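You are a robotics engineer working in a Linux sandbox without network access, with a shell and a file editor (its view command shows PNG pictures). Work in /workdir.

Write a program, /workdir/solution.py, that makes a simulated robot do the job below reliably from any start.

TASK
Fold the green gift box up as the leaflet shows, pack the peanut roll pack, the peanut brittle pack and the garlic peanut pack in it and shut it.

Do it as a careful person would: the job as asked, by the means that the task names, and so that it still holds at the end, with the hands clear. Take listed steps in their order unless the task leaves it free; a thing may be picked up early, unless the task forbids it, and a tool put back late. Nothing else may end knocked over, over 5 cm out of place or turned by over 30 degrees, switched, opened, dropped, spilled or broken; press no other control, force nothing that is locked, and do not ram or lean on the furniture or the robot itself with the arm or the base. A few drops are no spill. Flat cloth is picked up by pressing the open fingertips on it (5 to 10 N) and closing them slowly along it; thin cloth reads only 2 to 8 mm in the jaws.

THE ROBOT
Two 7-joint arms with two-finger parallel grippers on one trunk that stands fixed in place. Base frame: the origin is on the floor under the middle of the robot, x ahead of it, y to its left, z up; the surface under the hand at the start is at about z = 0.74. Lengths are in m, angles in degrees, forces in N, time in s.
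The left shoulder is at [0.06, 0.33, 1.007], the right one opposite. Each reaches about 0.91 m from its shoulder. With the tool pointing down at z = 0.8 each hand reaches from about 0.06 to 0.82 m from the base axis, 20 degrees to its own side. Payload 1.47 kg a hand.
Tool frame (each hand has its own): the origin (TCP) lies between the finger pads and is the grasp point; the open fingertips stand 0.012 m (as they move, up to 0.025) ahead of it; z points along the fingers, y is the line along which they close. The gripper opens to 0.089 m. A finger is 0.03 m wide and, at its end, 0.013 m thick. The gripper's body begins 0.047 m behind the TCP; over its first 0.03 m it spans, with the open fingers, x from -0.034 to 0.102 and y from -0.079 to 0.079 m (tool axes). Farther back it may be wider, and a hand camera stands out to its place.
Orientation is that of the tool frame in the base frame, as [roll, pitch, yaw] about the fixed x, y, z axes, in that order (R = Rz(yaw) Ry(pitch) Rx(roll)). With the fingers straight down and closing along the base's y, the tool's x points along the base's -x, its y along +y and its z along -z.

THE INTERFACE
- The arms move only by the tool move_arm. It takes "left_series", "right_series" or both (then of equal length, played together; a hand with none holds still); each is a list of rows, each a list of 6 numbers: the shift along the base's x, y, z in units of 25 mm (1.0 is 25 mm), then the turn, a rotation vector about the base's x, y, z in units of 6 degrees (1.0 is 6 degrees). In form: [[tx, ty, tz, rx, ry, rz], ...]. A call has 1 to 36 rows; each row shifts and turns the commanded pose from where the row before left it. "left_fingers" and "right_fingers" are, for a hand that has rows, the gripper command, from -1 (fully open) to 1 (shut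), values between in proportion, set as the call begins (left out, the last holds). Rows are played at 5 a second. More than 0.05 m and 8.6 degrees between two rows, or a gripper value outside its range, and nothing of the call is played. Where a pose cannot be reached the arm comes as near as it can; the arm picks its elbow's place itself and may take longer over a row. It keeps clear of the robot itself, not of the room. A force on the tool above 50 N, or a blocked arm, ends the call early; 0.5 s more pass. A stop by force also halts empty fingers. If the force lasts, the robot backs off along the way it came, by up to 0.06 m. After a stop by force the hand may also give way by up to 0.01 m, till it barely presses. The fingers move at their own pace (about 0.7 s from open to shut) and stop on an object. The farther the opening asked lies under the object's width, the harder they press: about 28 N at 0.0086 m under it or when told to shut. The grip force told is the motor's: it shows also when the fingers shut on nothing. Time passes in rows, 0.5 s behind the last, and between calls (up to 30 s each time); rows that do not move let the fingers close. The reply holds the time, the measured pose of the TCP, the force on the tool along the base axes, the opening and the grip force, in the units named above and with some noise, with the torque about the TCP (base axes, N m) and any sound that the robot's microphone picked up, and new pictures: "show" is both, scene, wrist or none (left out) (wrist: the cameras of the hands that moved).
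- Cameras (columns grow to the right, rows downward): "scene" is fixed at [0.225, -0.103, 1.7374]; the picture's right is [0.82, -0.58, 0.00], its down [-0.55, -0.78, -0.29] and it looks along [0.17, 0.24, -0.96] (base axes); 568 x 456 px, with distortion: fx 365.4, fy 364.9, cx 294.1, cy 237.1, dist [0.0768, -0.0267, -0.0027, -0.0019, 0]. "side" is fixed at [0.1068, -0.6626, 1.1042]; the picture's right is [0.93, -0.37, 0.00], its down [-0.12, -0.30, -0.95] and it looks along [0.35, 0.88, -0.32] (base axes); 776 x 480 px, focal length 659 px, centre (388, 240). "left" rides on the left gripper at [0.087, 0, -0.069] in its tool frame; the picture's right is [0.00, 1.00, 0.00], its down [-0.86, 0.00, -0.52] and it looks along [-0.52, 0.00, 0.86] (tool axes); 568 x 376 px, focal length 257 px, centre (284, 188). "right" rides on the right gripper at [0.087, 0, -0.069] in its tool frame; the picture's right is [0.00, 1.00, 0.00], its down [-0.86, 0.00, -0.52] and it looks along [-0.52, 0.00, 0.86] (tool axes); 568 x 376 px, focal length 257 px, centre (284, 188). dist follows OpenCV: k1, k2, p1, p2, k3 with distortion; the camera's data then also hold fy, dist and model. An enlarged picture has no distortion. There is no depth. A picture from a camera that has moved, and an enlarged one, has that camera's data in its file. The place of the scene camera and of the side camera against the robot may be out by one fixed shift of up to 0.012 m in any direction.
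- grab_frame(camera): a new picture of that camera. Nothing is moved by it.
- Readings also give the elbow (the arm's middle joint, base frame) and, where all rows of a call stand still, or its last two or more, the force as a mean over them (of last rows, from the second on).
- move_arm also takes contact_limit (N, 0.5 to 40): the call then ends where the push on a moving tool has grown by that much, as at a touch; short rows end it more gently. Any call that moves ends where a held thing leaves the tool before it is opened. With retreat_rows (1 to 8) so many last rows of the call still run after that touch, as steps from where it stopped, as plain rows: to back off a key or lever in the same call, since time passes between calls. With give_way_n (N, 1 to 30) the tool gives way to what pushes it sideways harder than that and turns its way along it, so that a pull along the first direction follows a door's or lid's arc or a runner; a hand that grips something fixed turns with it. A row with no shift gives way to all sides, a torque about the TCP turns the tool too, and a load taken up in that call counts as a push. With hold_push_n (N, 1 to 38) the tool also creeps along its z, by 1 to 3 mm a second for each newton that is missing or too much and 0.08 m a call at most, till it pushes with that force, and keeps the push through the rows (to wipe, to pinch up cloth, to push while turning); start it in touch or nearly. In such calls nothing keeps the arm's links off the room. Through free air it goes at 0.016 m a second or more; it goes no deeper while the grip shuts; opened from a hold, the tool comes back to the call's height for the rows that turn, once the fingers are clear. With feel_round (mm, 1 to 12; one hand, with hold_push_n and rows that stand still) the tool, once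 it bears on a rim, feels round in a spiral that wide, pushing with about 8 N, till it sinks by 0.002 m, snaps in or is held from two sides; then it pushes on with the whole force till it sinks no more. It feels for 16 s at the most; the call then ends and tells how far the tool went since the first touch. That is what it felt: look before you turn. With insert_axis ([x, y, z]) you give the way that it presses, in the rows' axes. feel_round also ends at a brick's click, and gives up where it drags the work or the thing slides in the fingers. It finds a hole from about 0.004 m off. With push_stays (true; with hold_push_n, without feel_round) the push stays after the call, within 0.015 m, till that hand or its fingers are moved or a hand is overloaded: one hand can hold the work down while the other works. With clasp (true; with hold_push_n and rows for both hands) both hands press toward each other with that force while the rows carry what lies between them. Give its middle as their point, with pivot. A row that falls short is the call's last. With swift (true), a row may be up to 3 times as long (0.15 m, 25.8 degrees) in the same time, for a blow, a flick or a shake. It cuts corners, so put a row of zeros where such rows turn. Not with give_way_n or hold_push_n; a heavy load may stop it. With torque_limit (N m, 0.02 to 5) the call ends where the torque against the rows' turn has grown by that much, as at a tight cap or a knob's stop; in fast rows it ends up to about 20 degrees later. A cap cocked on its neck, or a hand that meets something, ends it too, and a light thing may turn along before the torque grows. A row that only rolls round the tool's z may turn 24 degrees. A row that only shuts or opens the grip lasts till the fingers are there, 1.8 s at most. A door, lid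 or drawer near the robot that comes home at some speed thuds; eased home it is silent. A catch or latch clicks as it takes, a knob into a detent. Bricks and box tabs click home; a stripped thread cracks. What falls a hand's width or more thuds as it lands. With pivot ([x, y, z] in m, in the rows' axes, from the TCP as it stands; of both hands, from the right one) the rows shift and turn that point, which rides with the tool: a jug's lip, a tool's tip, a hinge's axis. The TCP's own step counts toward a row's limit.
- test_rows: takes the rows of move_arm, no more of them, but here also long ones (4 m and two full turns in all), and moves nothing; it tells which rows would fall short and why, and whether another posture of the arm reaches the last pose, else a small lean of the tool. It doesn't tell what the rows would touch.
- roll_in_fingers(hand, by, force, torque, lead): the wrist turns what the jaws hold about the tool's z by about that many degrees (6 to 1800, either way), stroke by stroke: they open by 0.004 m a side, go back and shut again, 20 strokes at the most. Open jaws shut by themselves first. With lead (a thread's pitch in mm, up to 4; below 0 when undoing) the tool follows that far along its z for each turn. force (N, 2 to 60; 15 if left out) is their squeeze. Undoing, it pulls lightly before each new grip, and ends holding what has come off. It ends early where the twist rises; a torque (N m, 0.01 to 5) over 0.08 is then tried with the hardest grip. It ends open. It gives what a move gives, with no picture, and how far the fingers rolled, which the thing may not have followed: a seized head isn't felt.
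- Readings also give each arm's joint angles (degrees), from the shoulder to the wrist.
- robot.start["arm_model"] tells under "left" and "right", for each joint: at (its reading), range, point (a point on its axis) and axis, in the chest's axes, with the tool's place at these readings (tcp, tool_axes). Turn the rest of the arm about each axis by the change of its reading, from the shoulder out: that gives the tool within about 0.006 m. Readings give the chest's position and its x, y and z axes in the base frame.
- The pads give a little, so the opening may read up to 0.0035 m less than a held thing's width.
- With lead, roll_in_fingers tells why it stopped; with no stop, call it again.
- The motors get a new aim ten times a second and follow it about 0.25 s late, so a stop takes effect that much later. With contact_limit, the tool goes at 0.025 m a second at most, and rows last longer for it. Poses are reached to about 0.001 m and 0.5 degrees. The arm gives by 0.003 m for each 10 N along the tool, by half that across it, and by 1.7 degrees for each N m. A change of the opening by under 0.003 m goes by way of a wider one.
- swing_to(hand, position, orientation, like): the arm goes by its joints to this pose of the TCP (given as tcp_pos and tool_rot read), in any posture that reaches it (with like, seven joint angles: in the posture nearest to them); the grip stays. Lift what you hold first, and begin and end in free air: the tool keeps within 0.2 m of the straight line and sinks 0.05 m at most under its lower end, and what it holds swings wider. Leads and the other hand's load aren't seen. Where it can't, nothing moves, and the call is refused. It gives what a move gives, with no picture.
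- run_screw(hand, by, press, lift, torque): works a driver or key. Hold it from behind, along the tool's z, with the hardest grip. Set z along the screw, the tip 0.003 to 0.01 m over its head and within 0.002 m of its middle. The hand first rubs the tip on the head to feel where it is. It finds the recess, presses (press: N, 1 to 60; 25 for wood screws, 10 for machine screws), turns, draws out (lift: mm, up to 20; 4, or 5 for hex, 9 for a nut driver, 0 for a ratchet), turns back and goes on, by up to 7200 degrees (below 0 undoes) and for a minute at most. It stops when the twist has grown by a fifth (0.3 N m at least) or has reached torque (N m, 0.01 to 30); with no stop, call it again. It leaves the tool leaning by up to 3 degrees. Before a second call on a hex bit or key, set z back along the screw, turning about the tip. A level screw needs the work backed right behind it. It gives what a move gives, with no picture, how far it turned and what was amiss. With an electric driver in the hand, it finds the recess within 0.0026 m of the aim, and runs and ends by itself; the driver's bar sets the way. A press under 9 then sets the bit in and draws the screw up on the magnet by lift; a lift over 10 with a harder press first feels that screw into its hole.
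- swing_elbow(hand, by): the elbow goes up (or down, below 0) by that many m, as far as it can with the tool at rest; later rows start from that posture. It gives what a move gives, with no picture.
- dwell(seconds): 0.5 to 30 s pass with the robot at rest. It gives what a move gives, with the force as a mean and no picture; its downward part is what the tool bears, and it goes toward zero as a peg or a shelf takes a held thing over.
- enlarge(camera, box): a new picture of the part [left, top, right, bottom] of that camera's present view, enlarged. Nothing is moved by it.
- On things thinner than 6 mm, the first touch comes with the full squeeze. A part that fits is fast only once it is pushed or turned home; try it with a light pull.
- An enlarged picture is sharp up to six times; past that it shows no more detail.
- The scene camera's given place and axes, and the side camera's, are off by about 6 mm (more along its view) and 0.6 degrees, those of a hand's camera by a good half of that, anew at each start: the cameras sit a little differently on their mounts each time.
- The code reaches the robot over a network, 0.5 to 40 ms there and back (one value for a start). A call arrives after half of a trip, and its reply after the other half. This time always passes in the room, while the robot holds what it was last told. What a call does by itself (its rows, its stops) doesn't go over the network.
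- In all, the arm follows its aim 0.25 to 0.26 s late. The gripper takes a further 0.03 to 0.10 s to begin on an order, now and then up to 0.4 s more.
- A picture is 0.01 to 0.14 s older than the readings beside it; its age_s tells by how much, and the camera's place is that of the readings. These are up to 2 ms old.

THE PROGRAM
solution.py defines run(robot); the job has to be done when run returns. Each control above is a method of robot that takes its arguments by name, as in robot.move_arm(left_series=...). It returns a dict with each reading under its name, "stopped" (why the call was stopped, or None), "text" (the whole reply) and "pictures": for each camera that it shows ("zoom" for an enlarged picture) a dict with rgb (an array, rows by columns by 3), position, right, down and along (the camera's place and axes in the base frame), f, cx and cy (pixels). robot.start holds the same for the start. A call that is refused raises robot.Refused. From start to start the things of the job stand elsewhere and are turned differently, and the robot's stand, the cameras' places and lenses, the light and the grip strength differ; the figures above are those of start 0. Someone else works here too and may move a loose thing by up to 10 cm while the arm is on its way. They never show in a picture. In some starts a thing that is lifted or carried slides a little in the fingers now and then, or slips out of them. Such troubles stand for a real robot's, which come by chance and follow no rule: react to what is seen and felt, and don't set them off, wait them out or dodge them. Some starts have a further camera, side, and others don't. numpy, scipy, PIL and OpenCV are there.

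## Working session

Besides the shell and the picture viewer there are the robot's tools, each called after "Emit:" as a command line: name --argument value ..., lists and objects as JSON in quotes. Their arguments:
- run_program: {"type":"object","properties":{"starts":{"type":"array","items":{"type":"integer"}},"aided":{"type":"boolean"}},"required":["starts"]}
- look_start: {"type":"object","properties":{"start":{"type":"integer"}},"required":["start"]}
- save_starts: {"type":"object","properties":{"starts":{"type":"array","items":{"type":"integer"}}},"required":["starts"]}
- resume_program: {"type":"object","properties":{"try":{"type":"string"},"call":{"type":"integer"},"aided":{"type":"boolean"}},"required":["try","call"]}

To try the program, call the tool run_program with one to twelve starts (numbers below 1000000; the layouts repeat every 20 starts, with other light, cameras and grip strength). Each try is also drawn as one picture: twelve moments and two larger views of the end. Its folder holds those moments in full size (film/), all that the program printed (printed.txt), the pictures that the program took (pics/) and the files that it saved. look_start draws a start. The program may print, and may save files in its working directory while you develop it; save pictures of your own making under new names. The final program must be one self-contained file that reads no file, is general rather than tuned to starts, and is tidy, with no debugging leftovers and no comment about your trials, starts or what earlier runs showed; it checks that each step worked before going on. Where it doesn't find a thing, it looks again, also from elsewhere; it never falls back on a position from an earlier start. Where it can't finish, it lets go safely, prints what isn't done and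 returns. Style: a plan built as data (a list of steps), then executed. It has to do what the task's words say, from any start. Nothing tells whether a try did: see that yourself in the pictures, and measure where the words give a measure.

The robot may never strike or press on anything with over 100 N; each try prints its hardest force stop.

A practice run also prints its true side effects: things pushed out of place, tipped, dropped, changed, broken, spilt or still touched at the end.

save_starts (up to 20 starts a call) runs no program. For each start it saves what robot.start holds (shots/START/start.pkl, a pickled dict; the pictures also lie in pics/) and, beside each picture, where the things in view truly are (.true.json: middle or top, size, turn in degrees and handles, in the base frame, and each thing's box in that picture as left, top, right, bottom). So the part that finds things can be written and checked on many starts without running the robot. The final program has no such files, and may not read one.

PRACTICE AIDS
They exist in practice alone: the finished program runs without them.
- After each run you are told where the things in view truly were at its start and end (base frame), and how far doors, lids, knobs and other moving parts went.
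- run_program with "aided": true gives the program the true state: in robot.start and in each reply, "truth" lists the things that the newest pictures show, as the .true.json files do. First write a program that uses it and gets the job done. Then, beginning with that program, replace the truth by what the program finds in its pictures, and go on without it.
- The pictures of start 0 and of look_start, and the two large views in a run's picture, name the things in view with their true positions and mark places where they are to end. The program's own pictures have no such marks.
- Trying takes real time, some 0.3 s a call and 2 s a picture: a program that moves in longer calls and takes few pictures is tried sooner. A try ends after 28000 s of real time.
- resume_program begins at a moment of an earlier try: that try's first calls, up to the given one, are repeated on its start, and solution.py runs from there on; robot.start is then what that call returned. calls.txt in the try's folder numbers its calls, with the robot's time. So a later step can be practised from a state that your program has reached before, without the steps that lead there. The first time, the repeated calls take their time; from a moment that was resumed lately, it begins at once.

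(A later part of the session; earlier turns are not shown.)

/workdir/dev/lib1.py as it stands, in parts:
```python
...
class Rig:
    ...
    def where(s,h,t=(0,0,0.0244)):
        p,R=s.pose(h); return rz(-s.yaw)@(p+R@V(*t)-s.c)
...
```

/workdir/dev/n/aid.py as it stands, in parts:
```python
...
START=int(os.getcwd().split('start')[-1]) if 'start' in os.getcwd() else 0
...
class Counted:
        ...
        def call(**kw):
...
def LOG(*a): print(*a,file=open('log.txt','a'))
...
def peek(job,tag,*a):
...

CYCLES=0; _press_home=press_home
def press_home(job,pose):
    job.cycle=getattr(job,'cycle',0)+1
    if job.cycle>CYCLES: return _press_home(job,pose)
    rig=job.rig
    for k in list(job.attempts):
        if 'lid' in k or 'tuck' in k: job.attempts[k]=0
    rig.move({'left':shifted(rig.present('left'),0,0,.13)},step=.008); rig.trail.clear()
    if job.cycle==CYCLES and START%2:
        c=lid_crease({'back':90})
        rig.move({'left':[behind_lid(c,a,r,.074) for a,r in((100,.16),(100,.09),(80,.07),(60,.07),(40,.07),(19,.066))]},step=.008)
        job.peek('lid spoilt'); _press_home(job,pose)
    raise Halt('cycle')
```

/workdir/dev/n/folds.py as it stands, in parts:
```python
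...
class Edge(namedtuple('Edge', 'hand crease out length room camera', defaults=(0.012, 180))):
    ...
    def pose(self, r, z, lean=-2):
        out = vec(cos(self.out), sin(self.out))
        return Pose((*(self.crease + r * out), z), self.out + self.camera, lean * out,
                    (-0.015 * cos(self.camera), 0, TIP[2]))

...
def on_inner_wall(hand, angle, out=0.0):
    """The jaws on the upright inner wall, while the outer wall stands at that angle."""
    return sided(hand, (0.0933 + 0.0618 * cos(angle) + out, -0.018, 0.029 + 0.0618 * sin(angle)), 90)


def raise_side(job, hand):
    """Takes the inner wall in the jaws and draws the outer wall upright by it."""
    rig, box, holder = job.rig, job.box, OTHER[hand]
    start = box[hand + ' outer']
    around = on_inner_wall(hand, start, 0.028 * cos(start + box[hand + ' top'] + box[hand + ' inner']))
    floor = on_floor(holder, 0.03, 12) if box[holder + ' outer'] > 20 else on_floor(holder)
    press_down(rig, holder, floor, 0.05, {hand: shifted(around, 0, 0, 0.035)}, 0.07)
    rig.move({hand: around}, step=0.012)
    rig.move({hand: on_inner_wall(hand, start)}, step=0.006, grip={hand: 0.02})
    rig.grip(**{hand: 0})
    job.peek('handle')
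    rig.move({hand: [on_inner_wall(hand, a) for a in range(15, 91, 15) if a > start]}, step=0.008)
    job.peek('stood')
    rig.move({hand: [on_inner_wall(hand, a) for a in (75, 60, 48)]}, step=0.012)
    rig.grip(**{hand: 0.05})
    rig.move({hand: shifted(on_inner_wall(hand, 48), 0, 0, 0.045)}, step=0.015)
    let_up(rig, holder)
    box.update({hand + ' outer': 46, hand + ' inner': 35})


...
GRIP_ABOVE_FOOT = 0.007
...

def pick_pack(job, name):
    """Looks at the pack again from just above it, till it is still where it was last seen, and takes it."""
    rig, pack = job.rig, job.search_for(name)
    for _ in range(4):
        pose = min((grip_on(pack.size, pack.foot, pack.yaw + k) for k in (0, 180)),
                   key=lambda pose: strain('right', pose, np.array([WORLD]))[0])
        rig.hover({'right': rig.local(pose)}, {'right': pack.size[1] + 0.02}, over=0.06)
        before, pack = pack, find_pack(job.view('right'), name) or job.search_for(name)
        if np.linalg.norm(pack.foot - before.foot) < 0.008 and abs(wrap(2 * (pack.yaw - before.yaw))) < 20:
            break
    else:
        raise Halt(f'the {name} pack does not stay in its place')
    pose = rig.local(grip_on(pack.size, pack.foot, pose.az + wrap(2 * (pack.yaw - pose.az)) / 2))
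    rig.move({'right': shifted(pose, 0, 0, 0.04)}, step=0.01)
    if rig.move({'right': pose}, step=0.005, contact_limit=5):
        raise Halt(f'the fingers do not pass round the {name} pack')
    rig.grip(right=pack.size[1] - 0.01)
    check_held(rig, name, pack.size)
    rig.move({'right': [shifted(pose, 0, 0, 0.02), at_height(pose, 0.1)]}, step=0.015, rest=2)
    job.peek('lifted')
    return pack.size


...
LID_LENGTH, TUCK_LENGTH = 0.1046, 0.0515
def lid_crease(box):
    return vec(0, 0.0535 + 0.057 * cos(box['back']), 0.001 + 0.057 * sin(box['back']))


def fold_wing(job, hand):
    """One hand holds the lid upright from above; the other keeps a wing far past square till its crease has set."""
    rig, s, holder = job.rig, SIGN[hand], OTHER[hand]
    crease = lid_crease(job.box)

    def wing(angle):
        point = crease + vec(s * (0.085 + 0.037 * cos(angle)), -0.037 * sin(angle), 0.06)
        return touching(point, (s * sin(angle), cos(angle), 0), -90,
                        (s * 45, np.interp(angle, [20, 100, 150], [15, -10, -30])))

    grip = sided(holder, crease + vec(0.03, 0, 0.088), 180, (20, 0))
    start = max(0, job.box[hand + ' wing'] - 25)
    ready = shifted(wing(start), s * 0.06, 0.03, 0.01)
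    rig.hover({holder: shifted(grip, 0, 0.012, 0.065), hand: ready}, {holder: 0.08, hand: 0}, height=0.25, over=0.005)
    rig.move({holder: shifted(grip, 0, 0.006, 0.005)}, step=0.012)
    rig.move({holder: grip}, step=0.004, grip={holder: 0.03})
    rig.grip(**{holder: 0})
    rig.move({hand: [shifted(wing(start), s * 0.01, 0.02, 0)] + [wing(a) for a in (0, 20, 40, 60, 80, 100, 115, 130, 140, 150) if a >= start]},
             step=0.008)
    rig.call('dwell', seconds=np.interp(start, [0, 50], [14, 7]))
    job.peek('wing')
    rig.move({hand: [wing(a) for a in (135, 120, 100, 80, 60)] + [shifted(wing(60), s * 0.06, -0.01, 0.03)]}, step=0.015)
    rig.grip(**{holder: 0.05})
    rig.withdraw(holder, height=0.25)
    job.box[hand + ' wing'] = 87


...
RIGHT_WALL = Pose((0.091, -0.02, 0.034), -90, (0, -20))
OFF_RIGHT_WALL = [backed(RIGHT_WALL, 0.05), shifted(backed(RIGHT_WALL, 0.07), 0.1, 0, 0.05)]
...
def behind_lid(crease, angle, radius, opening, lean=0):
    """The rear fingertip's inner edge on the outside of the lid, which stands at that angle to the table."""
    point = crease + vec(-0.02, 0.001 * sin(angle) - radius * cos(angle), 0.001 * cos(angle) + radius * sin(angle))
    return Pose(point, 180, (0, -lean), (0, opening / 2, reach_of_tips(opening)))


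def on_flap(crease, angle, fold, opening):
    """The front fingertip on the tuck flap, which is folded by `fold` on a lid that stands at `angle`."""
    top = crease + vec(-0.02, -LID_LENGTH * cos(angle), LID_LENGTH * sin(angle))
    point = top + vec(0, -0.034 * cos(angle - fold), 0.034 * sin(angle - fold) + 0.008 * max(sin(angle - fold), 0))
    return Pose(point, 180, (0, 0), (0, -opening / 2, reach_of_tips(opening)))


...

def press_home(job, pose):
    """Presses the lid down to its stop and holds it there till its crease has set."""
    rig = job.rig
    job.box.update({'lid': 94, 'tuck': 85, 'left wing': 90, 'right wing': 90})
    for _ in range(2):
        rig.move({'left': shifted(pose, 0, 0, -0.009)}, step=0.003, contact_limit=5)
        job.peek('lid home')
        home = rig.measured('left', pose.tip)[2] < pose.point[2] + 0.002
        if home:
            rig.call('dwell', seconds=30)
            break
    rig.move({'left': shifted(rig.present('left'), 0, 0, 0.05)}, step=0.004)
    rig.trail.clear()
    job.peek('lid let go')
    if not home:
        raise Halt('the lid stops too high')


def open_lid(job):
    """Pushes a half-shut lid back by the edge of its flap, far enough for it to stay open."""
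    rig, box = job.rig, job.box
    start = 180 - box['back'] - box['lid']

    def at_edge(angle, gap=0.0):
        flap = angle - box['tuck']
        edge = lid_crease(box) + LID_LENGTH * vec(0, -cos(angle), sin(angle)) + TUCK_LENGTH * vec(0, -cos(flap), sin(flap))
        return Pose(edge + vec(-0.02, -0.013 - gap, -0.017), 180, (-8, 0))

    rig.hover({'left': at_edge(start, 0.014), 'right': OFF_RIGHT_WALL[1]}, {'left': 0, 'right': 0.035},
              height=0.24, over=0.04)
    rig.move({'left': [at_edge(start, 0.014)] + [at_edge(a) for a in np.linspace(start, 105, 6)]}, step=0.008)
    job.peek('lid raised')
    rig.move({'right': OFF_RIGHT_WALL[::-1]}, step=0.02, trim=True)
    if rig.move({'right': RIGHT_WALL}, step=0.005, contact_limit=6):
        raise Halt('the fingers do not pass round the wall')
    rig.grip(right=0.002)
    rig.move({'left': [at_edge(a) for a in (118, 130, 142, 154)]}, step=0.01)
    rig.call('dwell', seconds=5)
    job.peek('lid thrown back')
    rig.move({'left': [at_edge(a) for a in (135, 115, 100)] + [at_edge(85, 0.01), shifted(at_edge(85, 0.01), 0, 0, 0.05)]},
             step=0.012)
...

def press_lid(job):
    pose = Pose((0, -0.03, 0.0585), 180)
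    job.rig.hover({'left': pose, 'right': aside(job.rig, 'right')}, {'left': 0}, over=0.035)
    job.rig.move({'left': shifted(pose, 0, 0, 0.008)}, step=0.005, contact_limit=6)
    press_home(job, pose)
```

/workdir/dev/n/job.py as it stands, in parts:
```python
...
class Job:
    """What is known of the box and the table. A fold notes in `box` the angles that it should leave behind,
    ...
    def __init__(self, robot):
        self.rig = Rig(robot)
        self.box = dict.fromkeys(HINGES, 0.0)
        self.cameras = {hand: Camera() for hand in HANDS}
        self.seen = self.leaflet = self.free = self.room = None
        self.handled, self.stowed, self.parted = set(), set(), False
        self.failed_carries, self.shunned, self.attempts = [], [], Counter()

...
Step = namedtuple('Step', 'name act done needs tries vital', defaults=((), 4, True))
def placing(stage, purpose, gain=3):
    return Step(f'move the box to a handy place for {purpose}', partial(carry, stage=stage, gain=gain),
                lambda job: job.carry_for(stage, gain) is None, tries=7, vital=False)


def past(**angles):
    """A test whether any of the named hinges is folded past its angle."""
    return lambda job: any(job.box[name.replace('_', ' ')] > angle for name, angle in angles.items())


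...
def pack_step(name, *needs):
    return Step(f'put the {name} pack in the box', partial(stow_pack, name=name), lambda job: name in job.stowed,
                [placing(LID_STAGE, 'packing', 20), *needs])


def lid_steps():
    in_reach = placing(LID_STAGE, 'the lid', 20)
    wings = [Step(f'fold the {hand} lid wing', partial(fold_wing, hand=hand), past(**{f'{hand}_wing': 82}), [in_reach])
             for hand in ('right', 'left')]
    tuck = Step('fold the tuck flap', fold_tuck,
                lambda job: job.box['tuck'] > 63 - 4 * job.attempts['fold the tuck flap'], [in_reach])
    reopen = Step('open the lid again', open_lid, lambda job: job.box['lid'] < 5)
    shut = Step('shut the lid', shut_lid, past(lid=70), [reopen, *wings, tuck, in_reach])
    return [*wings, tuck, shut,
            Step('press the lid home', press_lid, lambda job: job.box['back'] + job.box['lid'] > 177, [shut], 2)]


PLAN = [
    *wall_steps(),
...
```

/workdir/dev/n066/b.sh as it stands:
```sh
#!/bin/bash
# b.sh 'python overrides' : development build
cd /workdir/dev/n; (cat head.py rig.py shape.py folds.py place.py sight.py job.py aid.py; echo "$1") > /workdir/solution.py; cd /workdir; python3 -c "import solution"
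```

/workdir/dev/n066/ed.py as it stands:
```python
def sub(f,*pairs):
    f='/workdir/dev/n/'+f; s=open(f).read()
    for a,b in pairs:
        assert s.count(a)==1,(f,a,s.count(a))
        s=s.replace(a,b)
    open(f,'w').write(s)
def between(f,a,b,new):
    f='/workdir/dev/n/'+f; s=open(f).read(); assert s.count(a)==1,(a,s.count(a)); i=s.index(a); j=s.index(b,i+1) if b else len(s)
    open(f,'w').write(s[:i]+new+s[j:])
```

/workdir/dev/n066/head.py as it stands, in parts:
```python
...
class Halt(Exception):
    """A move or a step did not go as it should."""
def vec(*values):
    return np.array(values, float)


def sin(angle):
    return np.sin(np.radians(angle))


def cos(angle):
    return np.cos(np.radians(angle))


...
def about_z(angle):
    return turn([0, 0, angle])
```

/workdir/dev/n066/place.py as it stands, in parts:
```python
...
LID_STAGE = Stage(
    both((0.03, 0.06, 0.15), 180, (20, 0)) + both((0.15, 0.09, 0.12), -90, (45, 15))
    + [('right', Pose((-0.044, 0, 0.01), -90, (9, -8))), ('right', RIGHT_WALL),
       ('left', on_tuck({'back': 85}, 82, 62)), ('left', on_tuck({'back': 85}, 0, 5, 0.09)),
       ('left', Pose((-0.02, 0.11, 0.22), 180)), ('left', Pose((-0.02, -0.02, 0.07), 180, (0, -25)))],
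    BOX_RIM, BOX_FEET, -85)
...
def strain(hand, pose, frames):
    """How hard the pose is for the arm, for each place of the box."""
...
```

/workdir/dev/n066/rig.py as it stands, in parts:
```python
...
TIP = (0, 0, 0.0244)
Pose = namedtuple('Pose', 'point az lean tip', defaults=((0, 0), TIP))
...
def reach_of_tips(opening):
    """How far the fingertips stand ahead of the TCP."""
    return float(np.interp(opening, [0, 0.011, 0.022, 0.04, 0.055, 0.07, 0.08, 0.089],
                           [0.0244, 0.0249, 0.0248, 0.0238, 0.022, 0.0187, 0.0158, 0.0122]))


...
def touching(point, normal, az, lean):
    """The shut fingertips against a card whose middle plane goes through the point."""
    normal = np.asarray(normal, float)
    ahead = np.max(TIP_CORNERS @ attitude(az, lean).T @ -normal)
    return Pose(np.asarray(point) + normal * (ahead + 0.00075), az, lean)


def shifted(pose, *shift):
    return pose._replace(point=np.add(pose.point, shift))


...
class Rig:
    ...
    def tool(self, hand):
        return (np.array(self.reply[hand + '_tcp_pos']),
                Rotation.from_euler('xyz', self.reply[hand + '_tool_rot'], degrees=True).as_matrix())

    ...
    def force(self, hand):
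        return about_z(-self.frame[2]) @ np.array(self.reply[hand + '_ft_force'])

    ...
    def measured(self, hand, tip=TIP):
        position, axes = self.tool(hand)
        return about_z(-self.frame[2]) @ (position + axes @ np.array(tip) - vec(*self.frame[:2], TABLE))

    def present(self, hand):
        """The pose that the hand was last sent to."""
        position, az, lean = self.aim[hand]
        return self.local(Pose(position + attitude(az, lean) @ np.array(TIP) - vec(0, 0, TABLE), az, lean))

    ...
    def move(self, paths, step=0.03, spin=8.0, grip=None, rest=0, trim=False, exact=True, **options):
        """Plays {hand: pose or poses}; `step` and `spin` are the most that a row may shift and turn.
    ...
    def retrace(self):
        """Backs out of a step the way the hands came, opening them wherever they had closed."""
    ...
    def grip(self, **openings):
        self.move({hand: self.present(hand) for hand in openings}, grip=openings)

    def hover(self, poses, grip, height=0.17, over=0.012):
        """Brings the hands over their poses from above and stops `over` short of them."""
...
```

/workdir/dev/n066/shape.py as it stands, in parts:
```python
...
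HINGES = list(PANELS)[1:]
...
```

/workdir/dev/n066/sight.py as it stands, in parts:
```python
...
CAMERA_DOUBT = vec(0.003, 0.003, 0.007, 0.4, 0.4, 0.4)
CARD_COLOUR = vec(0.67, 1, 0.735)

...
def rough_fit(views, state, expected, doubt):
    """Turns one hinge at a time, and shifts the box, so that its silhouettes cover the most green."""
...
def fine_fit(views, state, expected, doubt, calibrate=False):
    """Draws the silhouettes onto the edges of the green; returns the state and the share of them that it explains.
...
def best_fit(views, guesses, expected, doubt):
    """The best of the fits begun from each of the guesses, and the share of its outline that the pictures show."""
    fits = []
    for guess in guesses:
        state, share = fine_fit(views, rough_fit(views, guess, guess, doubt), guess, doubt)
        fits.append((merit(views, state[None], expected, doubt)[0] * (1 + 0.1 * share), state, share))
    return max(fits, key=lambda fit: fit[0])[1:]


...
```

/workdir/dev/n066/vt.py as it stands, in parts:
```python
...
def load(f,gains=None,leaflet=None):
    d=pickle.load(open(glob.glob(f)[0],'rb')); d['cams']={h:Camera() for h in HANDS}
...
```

View /workdir/v/m.png

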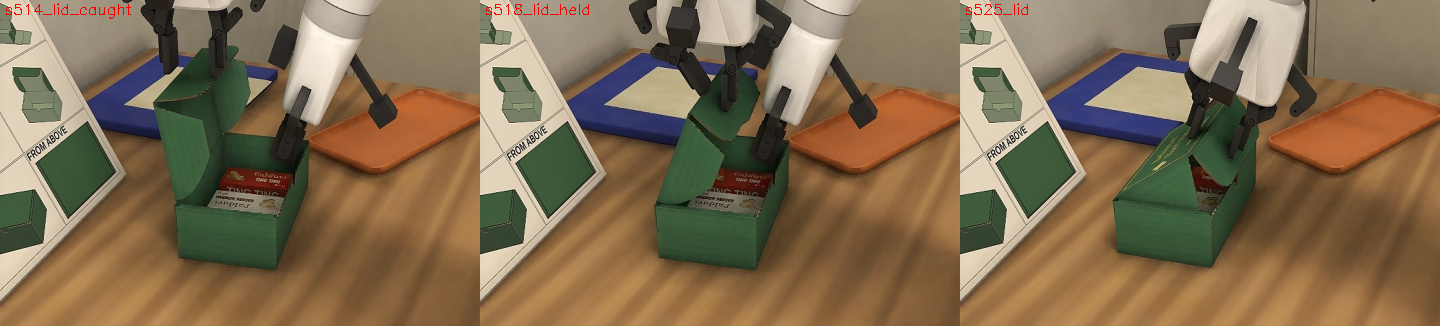

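```bash
cd /workdir/dev/n; python3 - <<'E'
import sys
sys.path.insert(0,'/workdir/dev/n')
from ed import *
between('folds.py','def on_flap(crease','def press_home(','''def on_flap(crease, angle, fold, opening, lean):
    """The front fingertip on the tuck flap, which is folded by `fold` on a lid that stands at `angle`."""
    point = flap_point(crease, angle, fold, 0.034) + vec(-0.02, 0, 0.008 * max(sin(angle - fold + lean), 0))
    return Pose(point, 180, (0, -lean), (0, -opening / 2, reach_of_tips(opening)))


def shut_lid(job):
    """The jaws straddle the lid's top edge: one finger drives the lid while the other keeps the flap folded in."""
    rig, box = job.rig, job.box
    start, fold, crease = 180 - box['back'] - box['lid'], box['tuck'], lid_crease(box)

    def astride(angle, lean, fold):
        return behind_lid(crease, angle, LID_LENGTH - 0.04 * sin(fold - angle - lean) / sin(fold), 0.04, lean)

    # Lid and flap give way together; the hand leans back, so that its rear finger gets behind the lid early.
    catch = [on_flap(crease, start - 17 * k, fold + k * (92 - fold), 0.05, lean)
             for k, lean in ((0, -4), (0.35, -10), (0.7, -14), (1, -14))]
    rig.hover({'left': shifted(catch[0], 0, 0.004, 0.02)._replace(lean=(0, 0)), 'right': OFF_RIGHT_WALL[0]},
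              {'left': 0.05, 'right': 0.035}, height=0.24, over=0.005)
    rig.move({'right': RIGHT_WALL}, step=0.012)
    rig.grip(right=0.002)
    rig.move({'left': catch}, step=0.006)
    job.peek('lid caught')
    rig.move({'left': [astride(angle, -14, fold) for angle, fold in zip(np.linspace(start - 25, 76, 3), (102, 113, 120))]},
             step=0.005, grip={'left': 0.04})
    job.peek('lid held')
    rig.grip(right=0.03)
    rig.move({'right': OFF_RIGHT_WALL}, step=0.02)
    rig.trail.clear()
    # From here on the hand turns with the lid: a finger that slid on the card would push the box away.
    for part in (((66, -5, 120), (56, 5, 120), (45, 16, 120)), ((35, 25, 120), (28, 25, 116)), ((21, 22, 109),)):
        if rig.move({'left': [astride(*way) for way in part]}, step=0.005, spin=4, contact_limit=6):
            raise Halt('a wing or the flap does not go into the box')
        job.peek('lid on')
    for opening, lean in ((0.05, 12), (0.062, 6), (0.074, 3)):
        rig.move({'left': behind_lid(crease, 18, 0.066, opening, lean)}, step=0.004, grip={'left': opening})
    job.peek('lid open jaws')
    press_home(job, behind_lid(crease, 0, 0.072, 0.074))


''')
between('folds.py','def press_home(','def press_lid(','''def press_home(job, pose):
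    """Presses the lid down to its stop and holds it there till its crease has set."""
    rig = job.rig
    job.box.update({'lid': 94, 'tuck': 85, 'left wing': 90, 'right wing': 90})
    for _ in range(2):
        rig.move({'left': shifted(pose, 0, 0, -0.009)}, step=0.003, contact_limit=5)
        job.peek('lid home')
        job.lid_home = rig.measured('left', pose.tip)[2] < pose.point[2] + 0.002
        if job.lid_home:
            rig.call('dwell', seconds=30)
            break
    rig.move({'left': shifted(rig.present('left'), 0, 0, 0.05)}, step=0.004)
    rig.trail.clear()
    job.peek('lid let go')
    if not job.lid_home:
        raise Halt('the lid stops too high')


def open_lid(job):
    """Holds a front corner down and pushes a half-shut lid back by its flap's edge, far enough for it to stay."""
    rig, box = job.rig, job.box
    start = 180 - box['back'] - box['lid']

    def at_edge(angle, gap=0.0):
        edge = flap_point(lid_crease(box), angle, box['tuck'], TUCK_LENGTH)
        return Pose(edge + vec(0.025, -0.013 - gap, -0.017), 180, (-14, 0))

    corner = touching((0.082, -0.061, 0.057), (0, 0, 1), -90, (50, 0))
    rig.hover({'left': at_edge(start, 0.014), 'right': shifted(corner, 0.06, 0, 0)}, {'left': 0, 'right': 0},
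              height=0.24, over=0.04)
    rig.move({'right': shifted(corner, 0, 0, 0.006)}, step=0.012, trim=True)
    rig.move({'right': shifted(corner, 0, 0, -0.0035)}, step=0.003, rest=2)
    job.peek('lid corner')
    if rig.force('right')[2] < 2:
        raise Halt('the holding hand does not bear on the box')
    rig.move({'left': [at_edge(start, 0.014)] + [at_edge(a) for a in np.linspace(start, 152, 9)]}, step=0.008)
    rig.call('dwell', seconds=5)
    job.peek('lid thrown back')
    back_off = [at_edge(a) for a in (135, 115, 100)] + [at_edge(80, 0.01), shifted(at_edge(80, 0.01), 0, 0, 0.05)]
    rig.move({'left': back_off}, step=0.012)
    rig.move({'right': [shifted(corner, 0, 0, 0.008), shifted(corner, 0.06, 0, 0.04)]}, step=0.012)
    box['lid'] = -8


''')
sub('folds.py',
("""def fold_wing(job, hand):""",'''def flap_point(crease, angle, fold, along):
    """A point of the tuck flap, which is folded by `fold` on a lid that stands at `angle` to the table."""
    return crease + LID_LENGTH * vec(0, -cos(angle), sin(angle)) + along * vec(0, -cos(angle - fold), sin(angle - fold))


def fold_wing(job, hand):'''),
("""    \"\"\"The front fingertip on the tuck flap, which is folded by `fold` on a lid that stands at `angle`.\"\"\"
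""","""    \"\"\"The front fingertip's inner edge on the tuck flap.\"\"\"
"""),
("""    rig.move({hand: on_inner_wall(hand, start)}, step=0.006, grip={hand: 0.02})
    rig.grip(**{hand: 0})
""","""    rig.move({hand: on_inner_wall(hand, start)}, step=0.006, grip={hand: 0.02})
    for opening in (0.01, 0.0045, 0):
        rig.grip(**{hand: opening})
"""),
("""    if rig.move({'right': pose}, step=0.005, contact_limit=5):
        raise Halt(f'the fingers do not pass round the {name} pack')
""","""    if rig.move({'right': pose}, step=0.005, contact_limit=5) and rig.measured('right', pose.tip)[2] > 0.017:
        slide_clear(rig, pose._replace(point=pose.point + vec(0, 0, pack.size[2] - GRIP_ABOVE_FOOT)))
        raise Halt(f'the fingers do not pass round the {name} pack')
"""),
("""def pick_pack(job, name):""",'''def slide_clear(rig, top):
    """Slides the pack whose top is there away from whatever one of the fingertips has come down on."""
    rig.move({'right': shifted(rig.present('right'), 0, 0, -0.002)}, rest=3)
    across = rig.tool('right')[1][:, 1]
    blocked = np.sign(np.cross(across, (0, 0, 1)) @ rig.reply['right_torque'])
    SAY('blocked', blocked, across, rig.reply['right_torque'], rig.reply['right_ft_force'])
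    shut = top._replace(tip=TIP)
    rig.move({'right': shifted(top, 0, 0, 0.025)}, step=0.01)
    rig.move({'right': shifted(shut, 0, 0, 0.008)}, step=0.004, grip={'right': 0}, trim=True)
    if rig.move({'right': shifted(shut, 0, 0, -0.004)}, step=0.003, contact_limit=3):
        away = -0.025 * blocked * about_z(-rig.frame[2]) @ across
        rig.move({'right': shifted(rig.present('right'), *away[:2], 0)}, step=0.004, hold_push_n=4, trim=True)
    rig.trail.clear()


def pick_pack(job, name):'''))
sub('sight.py',
("""        state, share = fine_fit(views, rough_fit(views, guess, guess, doubt), guess, doubt)
""","""        rough = rough_fit(views, guess, guess, doubt)
        # A lid that has gone into the box has no outline to keep it from being drawn back to the guess.
        anchor = np.where((np.arange(len(guess)) == LID) & (rough > 60), np.minimum(rough, 94), guess)
        state, share = fine_fit(views, rough, anchor, doubt)
"""),
("""CARD_COLOUR =""","""LID = 3 + HINGES.index('lid')
CARD_COLOUR ="""))
sub('job.py',
("self.handled, self.stowed, self.parted = set(), set(), False","self.handled, self.stowed = set(), set()\n        self.parted = self.lid_home = False"),
("""                [placing(LID_STAGE, 'packing', 20), *needs])""","""                [placing(LID_STAGE, 'packing', 20), *needs], 6)"""))
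between('job.py',"    tuck = Step('fold the tuck flap'","PLAN = [",'''    tuck = Step('fold the tuck flap', fold_tuck, ready_to_shut, [in_reach])
    reopen = Step('open the lid again', open_lid, lambda job: job.box['lid'] < 12, tries=5)
    shut = Step('shut the lid', shut_lid, past(lid=65), [reopen, *wings, tuck, in_reach])
    press = Step('press the lid home', press_lid, lambda job: job.lid_home and shut.done(job), [shut], 2)
    return [*wings, tuck, shut, press]


''')
sub('job.py',("def lid_steps():",'''def ready_to_shut(job):
    """Whether the flap is folded and the lid leans back; less will do with each attempt."""
    slack = 4 * job.attempts['fold the tuck flap']
    return job.box['tuck'] > 63 - slack and job.box['back'] + job.box['lid'] < 72 + slack


def lid_steps():'''))
sub('place.py',("('left', Pose((-0.02, 0.11, 0.22), 180)),","('left', Pose((-0.02, 0.11, 0.22), 180)), ('left', Pose((-0.02, 0.06, 0.17), 180, (0, 14))),\n      "))
between('aid.py','\nCYCLES=0;',None,'''
CYCLES=0; _peek=Job.peek
def SAY(*a):
    if isinstance(a[0],str): LOG('   s',*a)
def peek2(job,tag,*a):
    _peek(job,tag,*a)
    if tag!='lid on': return
    job.cycle=getattr(job,'cycle',0)+1
    if job.cycle>CYCLES: return
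    rig=job.rig
    for k in list(job.attempts):
        if 'lid' in k or 'tuck' in k: job.attempts[k]=0
    rig.retrace()
    if job.cycle==CYCLES and START%2:
        c=lid_crease(job.box); rig.move({'left':shifted(rig.present('left'),0,0,.09)},step=.008,grip={'left':.074})
        rig.move({'left':[behind_lid(c,a,r,.074) for a,r in((105,.16),(105,.09),(80,.07),(60,.07),(40,.07),(19,.066))]},step=.008)
        job.peek('lid spoilt'); press_home(job,behind_lid(c,0,.072,.074))
    raise Halt('cycle')
Job.peek=peek2
''')
E
./b.sh "PEEK=('halt','lid'); SYNC=False; CYCLES=2"; cat plantest.py; cd /workdir; python3 - <<'E'
exec(open('/workdir/dev/n/vt.py').read())
for f in ('067_start40/k560*','067_start43/k500*','067_start54/k518*','067_start54/k554*','067_start53/k523*','062_start53/k489*','062_start44/k503*','062_start44/k481*'):
    d=load('/workdir/runs/'+f); s,q=best_fit(d['views'],[d['expected'],d['seen']],d['expected'],d['doubt']); print(f,s[3:7],q,[round(d['truth'][k]['now']) for k in ('lid','tuck') if k in d['truth']])
for fr in ((.475,.05,-85),(.51,-.02,-87),(.53,.15,-90),(.494,.149,-80)):
    print([round(float(strain(h,p,np.array([fr]))[0]),1) for h,p in LID_STAGE.poses])
E
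```

```text
exec(open('/workdir/dev/n/vt.py').read())
import os
ims=[]; 
for s in map(int,sys.argv[1:]):
    fs=sorted(glob.glob(f'/workdir/runs/0[5-9]*_start{s}/k*survey.pk2'))
    if not fs: continue
    d=load(fs[-1],np.ones(3)); st=d['seen']; room=room_in(free_table(d['views'],st)); im=topview(d['views'],room.feet>0); frame=(st[0],st[1],wrap(st[2]+60)-60)
    def px(P): return np.c_[(.65-P[:,1])/.0035,(.9-P[:,0])/.0035]
    box=dict.fromkeys(HINGES,0.); out=f'{s} {np.round(frame,2)}'; T=0
    for name,stage,upd,c in (('W',WALLS_STAGE,{},(0,0,255)),('S',SIDES_STAGE,dict(front=76,back=76),(255,0,255)),('R',ROLL_STAGE['right'],{'right outer':45},0),('L',ROLL_STAGE['left'],{},0),('P',LID_STAGE,{'left top':88},(255,255,255))):
        box.update(upd)
        for k in range(3):
            t=time.time(); r=best_carry(room,stage,frame,box,3,[],[]); T=max(T,time.time()-t)
            if r is None: break
            e,way=r; W=np.array(way); rim=BLANK_RIM if box['back']<30 else BOX_RIM if box['right outer']>30 else WALLS_RIM
            def least(m,pts,W): return min(ndimage.map_coordinates(m,((placed(W,p)-MAP_ORIGIN)/MAP_CELL).T,order=1).min() for p in pts)
            clear=least(room.card,rim,W[1:]) if len(W)>1 else 1
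            land=least(room.feet,[x.inside(-.027).point for x in e],np.array([frame])) if e else 1
            frame=way[-1]; out+=' |%s%s %.0f,%.0f,%.0f'%(name,'' if e is None else CLASPS.index(e),frame[0]*100,frame[1]*100,frame[2])+(' gap%.0f'%(clear*1000))*int(clear<.015)+(' land%.0f'%(land*1000))*int(land<.025)
            if e is not None:
                out+=' st%.0f'%max(strain(x.hand,x.inside(0),W).max() for x in e)
                for x in e: cv2.polylines(im,[np.round(px(placed(W,x.inside(0).point))).astype('i4')],False,(0,255,255),1)
        out+=' c%.0f'%stage_cost(room,stage,np.array([frame]))[0]
        if c:
            S=np.r_[frame,[box[h] if name!='P' else 90 for h in HINGES]]
            for poly in np.split(px(CORNERS.at(S)),CORNERS.breaks): cv2.polylines(im,[np.round(poly).astype('i4')],True,c,1)
    print(out,'T%.1f'%T); cv2.putText(im,str(s),(5,20),0,.7,(255,255,255),2); ims.append(im)
tile(ims,4)
067_start40/k560* [90.37 87.65 75.38 69.54] 0.8519924098671727 [72, 97]
067_start43/k500* [91.58 87.82 94.   70.04] 0.8237547892720306 [73, 96]
067_start54/k518* [91.08 91.22 89.11 86.26] 0.8366247755834829 [71, 96]
067_start54/k554* [88.72 95.02 94.   69.08] 0.8214285714285714 [90, 88]
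067_start53/k523* [92.93 86.08 42.36 69.58] 0.8890784982935154 [42, 70]
062_start53/k489* [90.   87.87 55.03 54.28] 0.9063063063063063 [55, 55]
062_start44/k503* [87.21 95.86 90.7  89.65] 0.9038112522686026 [97, 82]
062_start44/k481* [ 87.08  84.71 -21.14  69.7 ] 0.8857142857142857 [-21, 67]
[0.0, 0.0, 0.0, 0.0, 0.0, 0.0, 0.0, 0.0, 0.0, 0.0, 0.0]
[0.0, 0.0, 0.0, 0.2, 0.0, 0.0, 0.0, 0.0, 2.4, 2.4, 0.0]
[0.0, 0.5, 4.7, 0.1, 0.3, 0.0, 0.0, 0.0, 0.3, 0.3, 0.2]
[0.0, 0.3, 1.3, 1.2, 0.0, 0.0, 0.1, 0.0, 0.0, 0.0, 1.0]
```

Emit:
run_program --starts '[40,41,43,48,49,53,55,57,59,66,71,72]' --aided true

```text
start 40: the program ran to its end; ended at 1338 s after 705 calls; force stops 0; side effects: none; picture: runs/068_start40/film.png
truly, at the start (base frame, m): green gift box middle [0.473, 0.224, 0.741], turned 19.0 degrees; peanut roll pack middle [0.395, -0.055, 0.754], turned -162.0 degrees; green gift box inside top [0.472, 0.228, 0.742], turned 19.0 degrees; peanut brittle pack middle [0.417, -0.134, 0.754], turned -165.0 degrees; garlic peanut pack middle [0.439, -0.213, 0.754], turned -168.0 degrees; snack tray middle [0.417, -0.134, 0.746], turned -164.0 degrees; green gift box left outer wall middle [0.358, 0.184, 0.741], turned to -0.0 degrees (shut 90.0, open 0.0); green gift box left front ear middle [0.392, 0.11, 0.741], turned to -0.0 degrees (shut 90.0, open 0.0); green gift box front wall middle [0.5, 0.147, 0.741], turned to 0.0 degrees (shut 90.0, open 0.0); green gift box left wall top middle [0.329, 0.173, 0.741], turned to 0.0 degrees (shut 90.0, open 0.0); green gift box left back ear middle [0.338, 0.262, 0.741], turned to 0.0 degrees (shut 90.0, open 0.0); green gift box back wall middle [0.446, 0.301, 0.741], turned to -0.0 degrees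 (shut 90.0, open 0.0); green gift box left inner wall middle [0.3, 0.163, 0.741], turned to 0.0 degrees (shut 90.0, open 0.0); green gift box right outer wall middle [0.588, 0.265, 0.741], turned to -0.0 degrees (shut 90.0, open 0.0); green gift box right front ear middle [0.608, 0.186, 0.741], turned to -0.0 degrees (shut 90.0, open 0.0); green gift box left lid wing middle [0.318, 0.344, 0.741], turned to 0.0 degrees (shut 90.0, open 0.0)
truly, at the end (base frame, m): green gift box middle [0.491, 0.131, 0.741], turned -83.0 degrees; peanut roll pack middle [0.486, 0.195, 0.752], turned 7.0 degrees; green gift box inside top [0.495, 0.131, 0.742], turned -83.0 degrees; peanut brittle pack middle [0.496, 0.072, 0.752], turned 2.0 degrees; garlic peanut pack middle [0.497, 0.133, 0.752], turned 3.0 degrees; green gift box left wall top middle [0.48, 0.221, 0.798], turned to 86.4 degrees (shut 90.0, open 0.0); green gift box tuck flap middle [0.441, 0.125, 0.798], turned to 98.8 degrees (shut 90.0, open 0.0); green gift box left lid wing middle [0.477, 0.214, 0.791], turned to 91.4 degrees (shut 90.0, open 0.0); green gift box lid middle [0.494, 0.131, 0.811], turned to 75.5 degrees (shut 90.0, open 0.0); green gift box right wall top middle [0.502, 0.04, 0.798], turned to 84.0 degrees (shut 90.0, open 0.0); green gift box left back ear middle [0.51, 0.225, 0.768], turned to 89.5 degrees (shut 90.0, open 0.0); green gift box right lid wing middle [0.497, 0.047, 0.791], turned to 92.5 degrees (shut 90.0, open 0.0); green gift box left inner wall middle [0.481, 0.218, 0.77], turned to 92.9 degrees (shut 90.0, open 0.0); green gift box left outer wall middle [0.48, 0.224, 0.77], turned to 89.5 degrees (shut 90.0, open 0.0); green gift box front wall middle [0.437, 0.124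, 0.769], turned to 87.1 degrees (shut 90.0, open 0.0); green gift box right front ear middle [0.471, 0.036, 0.769], turned to 89.5 degrees (shut 90.0, open 0.0)
truly, parts that move: green gift box left outer wall turns from 90 (shut) to 0 (open) degrees: -0 at the start, -0.1 to 93 on the way, 89.5 at the end; green gift box left front ear turns from 90 (shut) to 0 (open) degrees: -0 at the start, -8.9 to 148.8 on the way, 89.4 at the end; green gift box front wall turns from 90 (shut) to 0 (open) degrees: 0 at the start, 0 to 148.3 on the way, 87.1 at the end; green gift box left wall top turns from 90 (shut) to 0 (open) degrees: 0 at the start, -2.9 to 88.1 on the way, 86.4 at the end; green gift box left back ear turns from 90 (shut) to 0 (open) degrees: 0 at the start, -13 to 149.6 on the way, 89.5 at the end; green gift box back wall turns from 90 (shut) to 0 (open) degrees: -0 at the start, -0.2 to 150.8 on the way, 90.3 at the end; green gift box left inner wall turns from 90 (shut) to 0 (open) degrees: 0 at the start, 0 to 138.3 on the way, 92.9 at the end; green gift box right outer wall turns from 90 (shut) to 0 (open) degrees: -0 at the start, -0.4 to 90.5 on the way, 89.6 at the end
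Trying to fold the right lid wing: a pose is out of reach.
Trying to shut the lid: cycle.
Trying to fold the tuck flap: a pose is out of reach.
Trying to shut the lid: cycle.
Trying to shut the lid: the lid stops too high.
Trying to press the lid home: the lid stops too high.
Trying to press the lid home: the lid stops too high.
Stopped: I could not press the lid home. Not done: press the lid home.
END 705 t=1338 real=2381

start 41: the program ran to its end; ended at 1355 s after 669 calls; force stops 0; side effects: none; picture: runs/068_start41/film.png
truly, at the start (base frame, m): green gift box middle [0.328, 0.211, 0.741], turned -109.0 degrees; peanut roll pack middle [0.349, -0.26, 0.754], turned -21.0 degrees; green gift box inside top [0.332, 0.21, 0.742], turned -109.0 degrees; peanut brittle pack middle [0.381, -0.184, 0.754], turned -24.0 degrees; garlic peanut pack middle [0.414, -0.109, 0.754], turned -27.0 degrees; green gift box back wall middle [0.405, 0.185, 0.741], turned to -0.0 degrees (shut 90.0, open 0.0); green gift box lid middle [0.482, 0.159, 0.741], turned to -0.0 degrees (shut 90.0, open 0.0); green gift box left back ear middle [0.441, 0.293, 0.741], turned to 0.0 degrees (shut 90.0, open 0.0); snack tray middle [0.381, -0.184, 0.746], turned -23.0 degrees; green gift box left lid wing middle [0.518, 0.259, 0.741], turned to 0.0 degrees (shut 90.0, open 0.0); green gift box left outer wall middle [0.367, 0.327, 0.741], turned to -0.0 degrees (shut 90.0, open 0.0); green gift box tuck flap middle [0.555, 0.133, 0.741], turned to -0.0 degrees (shut 90.0, open 0.0); green gift box left wall top middle [0.377, 0.356, 0.741], turned to 0.0 degrees (shut 90.0, open 0.0); green gift box right lid wing middle [0.449, 0.058, 0.741], turned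 to 0.0 degrees (shut 90.0, open 0.0); green gift box right back ear middle [0.367, 0.077, 0.741], turned to 0.0 degrees (shut 90.0, open 0.0); green gift box left inner wall middle [0.387, 0.385, 0.741], turned to 0.0 degrees (shut 90.0, open 0.0)
truly, at the end (base frame, m): green gift box middle [0.481, 0.118, 0.741], turned -79.0 degrees; peanut roll pack middle [0.478, 0.179, 0.752], turned -168.0 degrees; green gift box inside top [0.485, 0.119, 0.742], turned -79.0 degrees; peanut brittle pack middle [0.498, 0.066, 0.752], turned -169.0 degrees; garlic peanut pack middle [0.49, 0.124, 0.752], turned -169.0 degrees; green gift box left wall top middle [0.464, 0.208, 0.798], turned to 86.7 degrees (shut 90.0, open 0.0); green gift box right wall top middle [0.499, 0.029, 0.798], turned to 84.6 degrees (shut 90.0, open 0.0); green gift box left back ear middle [0.494, 0.214, 0.768], turned to 89.5 degrees (shut 90.0, open 0.0); green gift box lid middle [0.484, 0.119, 0.796], turned to 93.7 degrees (shut 90.0, open 0.0); gift box leaflet middle [0.757, 0.299, 0.873], turned -86.0 degrees; green gift box left lid wing middle [0.467, 0.202, 0.775], turned to 89.0 degrees (shut 90.0, open 0.0); green gift box front wall middle [0.429, 0.108, 0.769], turned to 90.6 degrees (shut 90.0, open 0.0); green gift box tuck flap middle [0.432, 0.109, 0.768], turned to 85.6 degrees (shut 90.0, open 0.0); green gift box left inner wall middle [0.465, 0.205, 0.77], turned to 92.6 degrees (shut 90.0, open 0.0); green gift box left outer wall middle [0.464, 0.21, 0.77], turned to 89.5 degrees (shut 90.0, open 0.0); green gift box right front ear middle [0.469, 0.023, 0.768], turned to 89.5 degrees (shut 90.0, open 0.0)
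truly, parts that move: green gift box back wall turns from 90 (shut) to 0 (open) degrees: -0 at the start, -0.1 to 150.9 on the way, 88.5 at the end; green gift box lid turns from 90 (shut) to 0 (open) degrees: -0 at the start, -59.5 to 93.7 on the way, 93.7 at the end; green gift box left back ear turns from 90 (shut) to 0 (open) degrees: 0 at the start, -13.1 to 145.2 on the way, 89.5 at the end; green gift box left lid wing turns from 90 (shut) to 0 (open) degrees: 0 at the start, 0 to 147.8 on the way, 89 at the end; green gift box left outer wall turns from 90 (shut) to 0 (open) degrees: -0 at the start, -0.2 to 93.2 on the way, 89.5 at the end; green gift box tuck flap turns from 90 (shut) to 0 (open) degrees: -0 at the start, -40.1 to 133.5 on the way, 85.6 at the end; green gift box left wall top turns from 90 (shut) to 0 (open) degrees: 0 at the start, -4.3 to 88.5 on the way, 86.7 at the end; green gift box right lid wing turns from 90 (shut) to 0 (open) degrees: 0 at the start, 0 to 152.1 on the way, 88.8 at the end
Trying to put the garlic pack in the box: the fingers do not pass round the garlic pack.
Trying to shut the lid: cycle.
Trying to shut the lid: the lid stops too high.
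The box is folded, packed and shut.
END 669 t=1355 real=2500

start 43: the program ran to its end; ended at 1210 s after 601 calls; force stops 0; side effects: none; picture: runs/068_start43/film.png
truly, at the start (base frame, m): green gift box middle [0.397, 0.196, 0.741], turned -76.0 degrees; peanut roll pack middle [0.473, -0.286, 0.754], turned 52.0 degrees; green gift box inside top [0.401, 0.197, 0.742], turned -76.0 degrees; peanut brittle pack middle [0.411, -0.233, 0.754], turned 49.0 degrees; garlic peanut pack middle [0.348, -0.179, 0.754], turned 46.0 degrees; green gift box back wall middle [0.477, 0.216, 0.741], turned to -0.0 degrees (shut 90.0, open 0.0); green gift box right outer wall middle [0.428, 0.078, 0.741], turned to -0.0 degrees (shut 90.0, open 0.0); green gift box right back ear middle [0.504, 0.105, 0.741], turned to 0.0 degrees (shut 90.0, open 0.0); green gift box right wall top middle [0.435, 0.048, 0.741], turned to 0.0 degrees (shut 90.0, open 0.0); green gift box front wall middle [0.318, 0.175, 0.741], turned to 0.0 degrees (shut 90.0, open 0.0); green gift box right front ear middle [0.348, 0.065, 0.741], turned to -0.0 degrees (shut 90.0, open 0.0); green gift box right inner wall middle [0.443, 0.018, 0.741], turned to 0.0 degrees (shut 90.0, open 0.0); snack tray middle [0.411, -0.233, 0.746], turned 50.0 degrees; green gift box lid middle [0.555, 0.236, 0.741], turned to -0.0 degrees (shut 90.0, open 0.0); green gift box right lid wing middle [0.583, 0.134, 0.741], turned to 0.0 degrees (shut 90.0, open 0.0); green gift box left back ear middle [0.447, 0.326, 0.741], turned to 0.0 degrees (shut 90.0, open 0.0)
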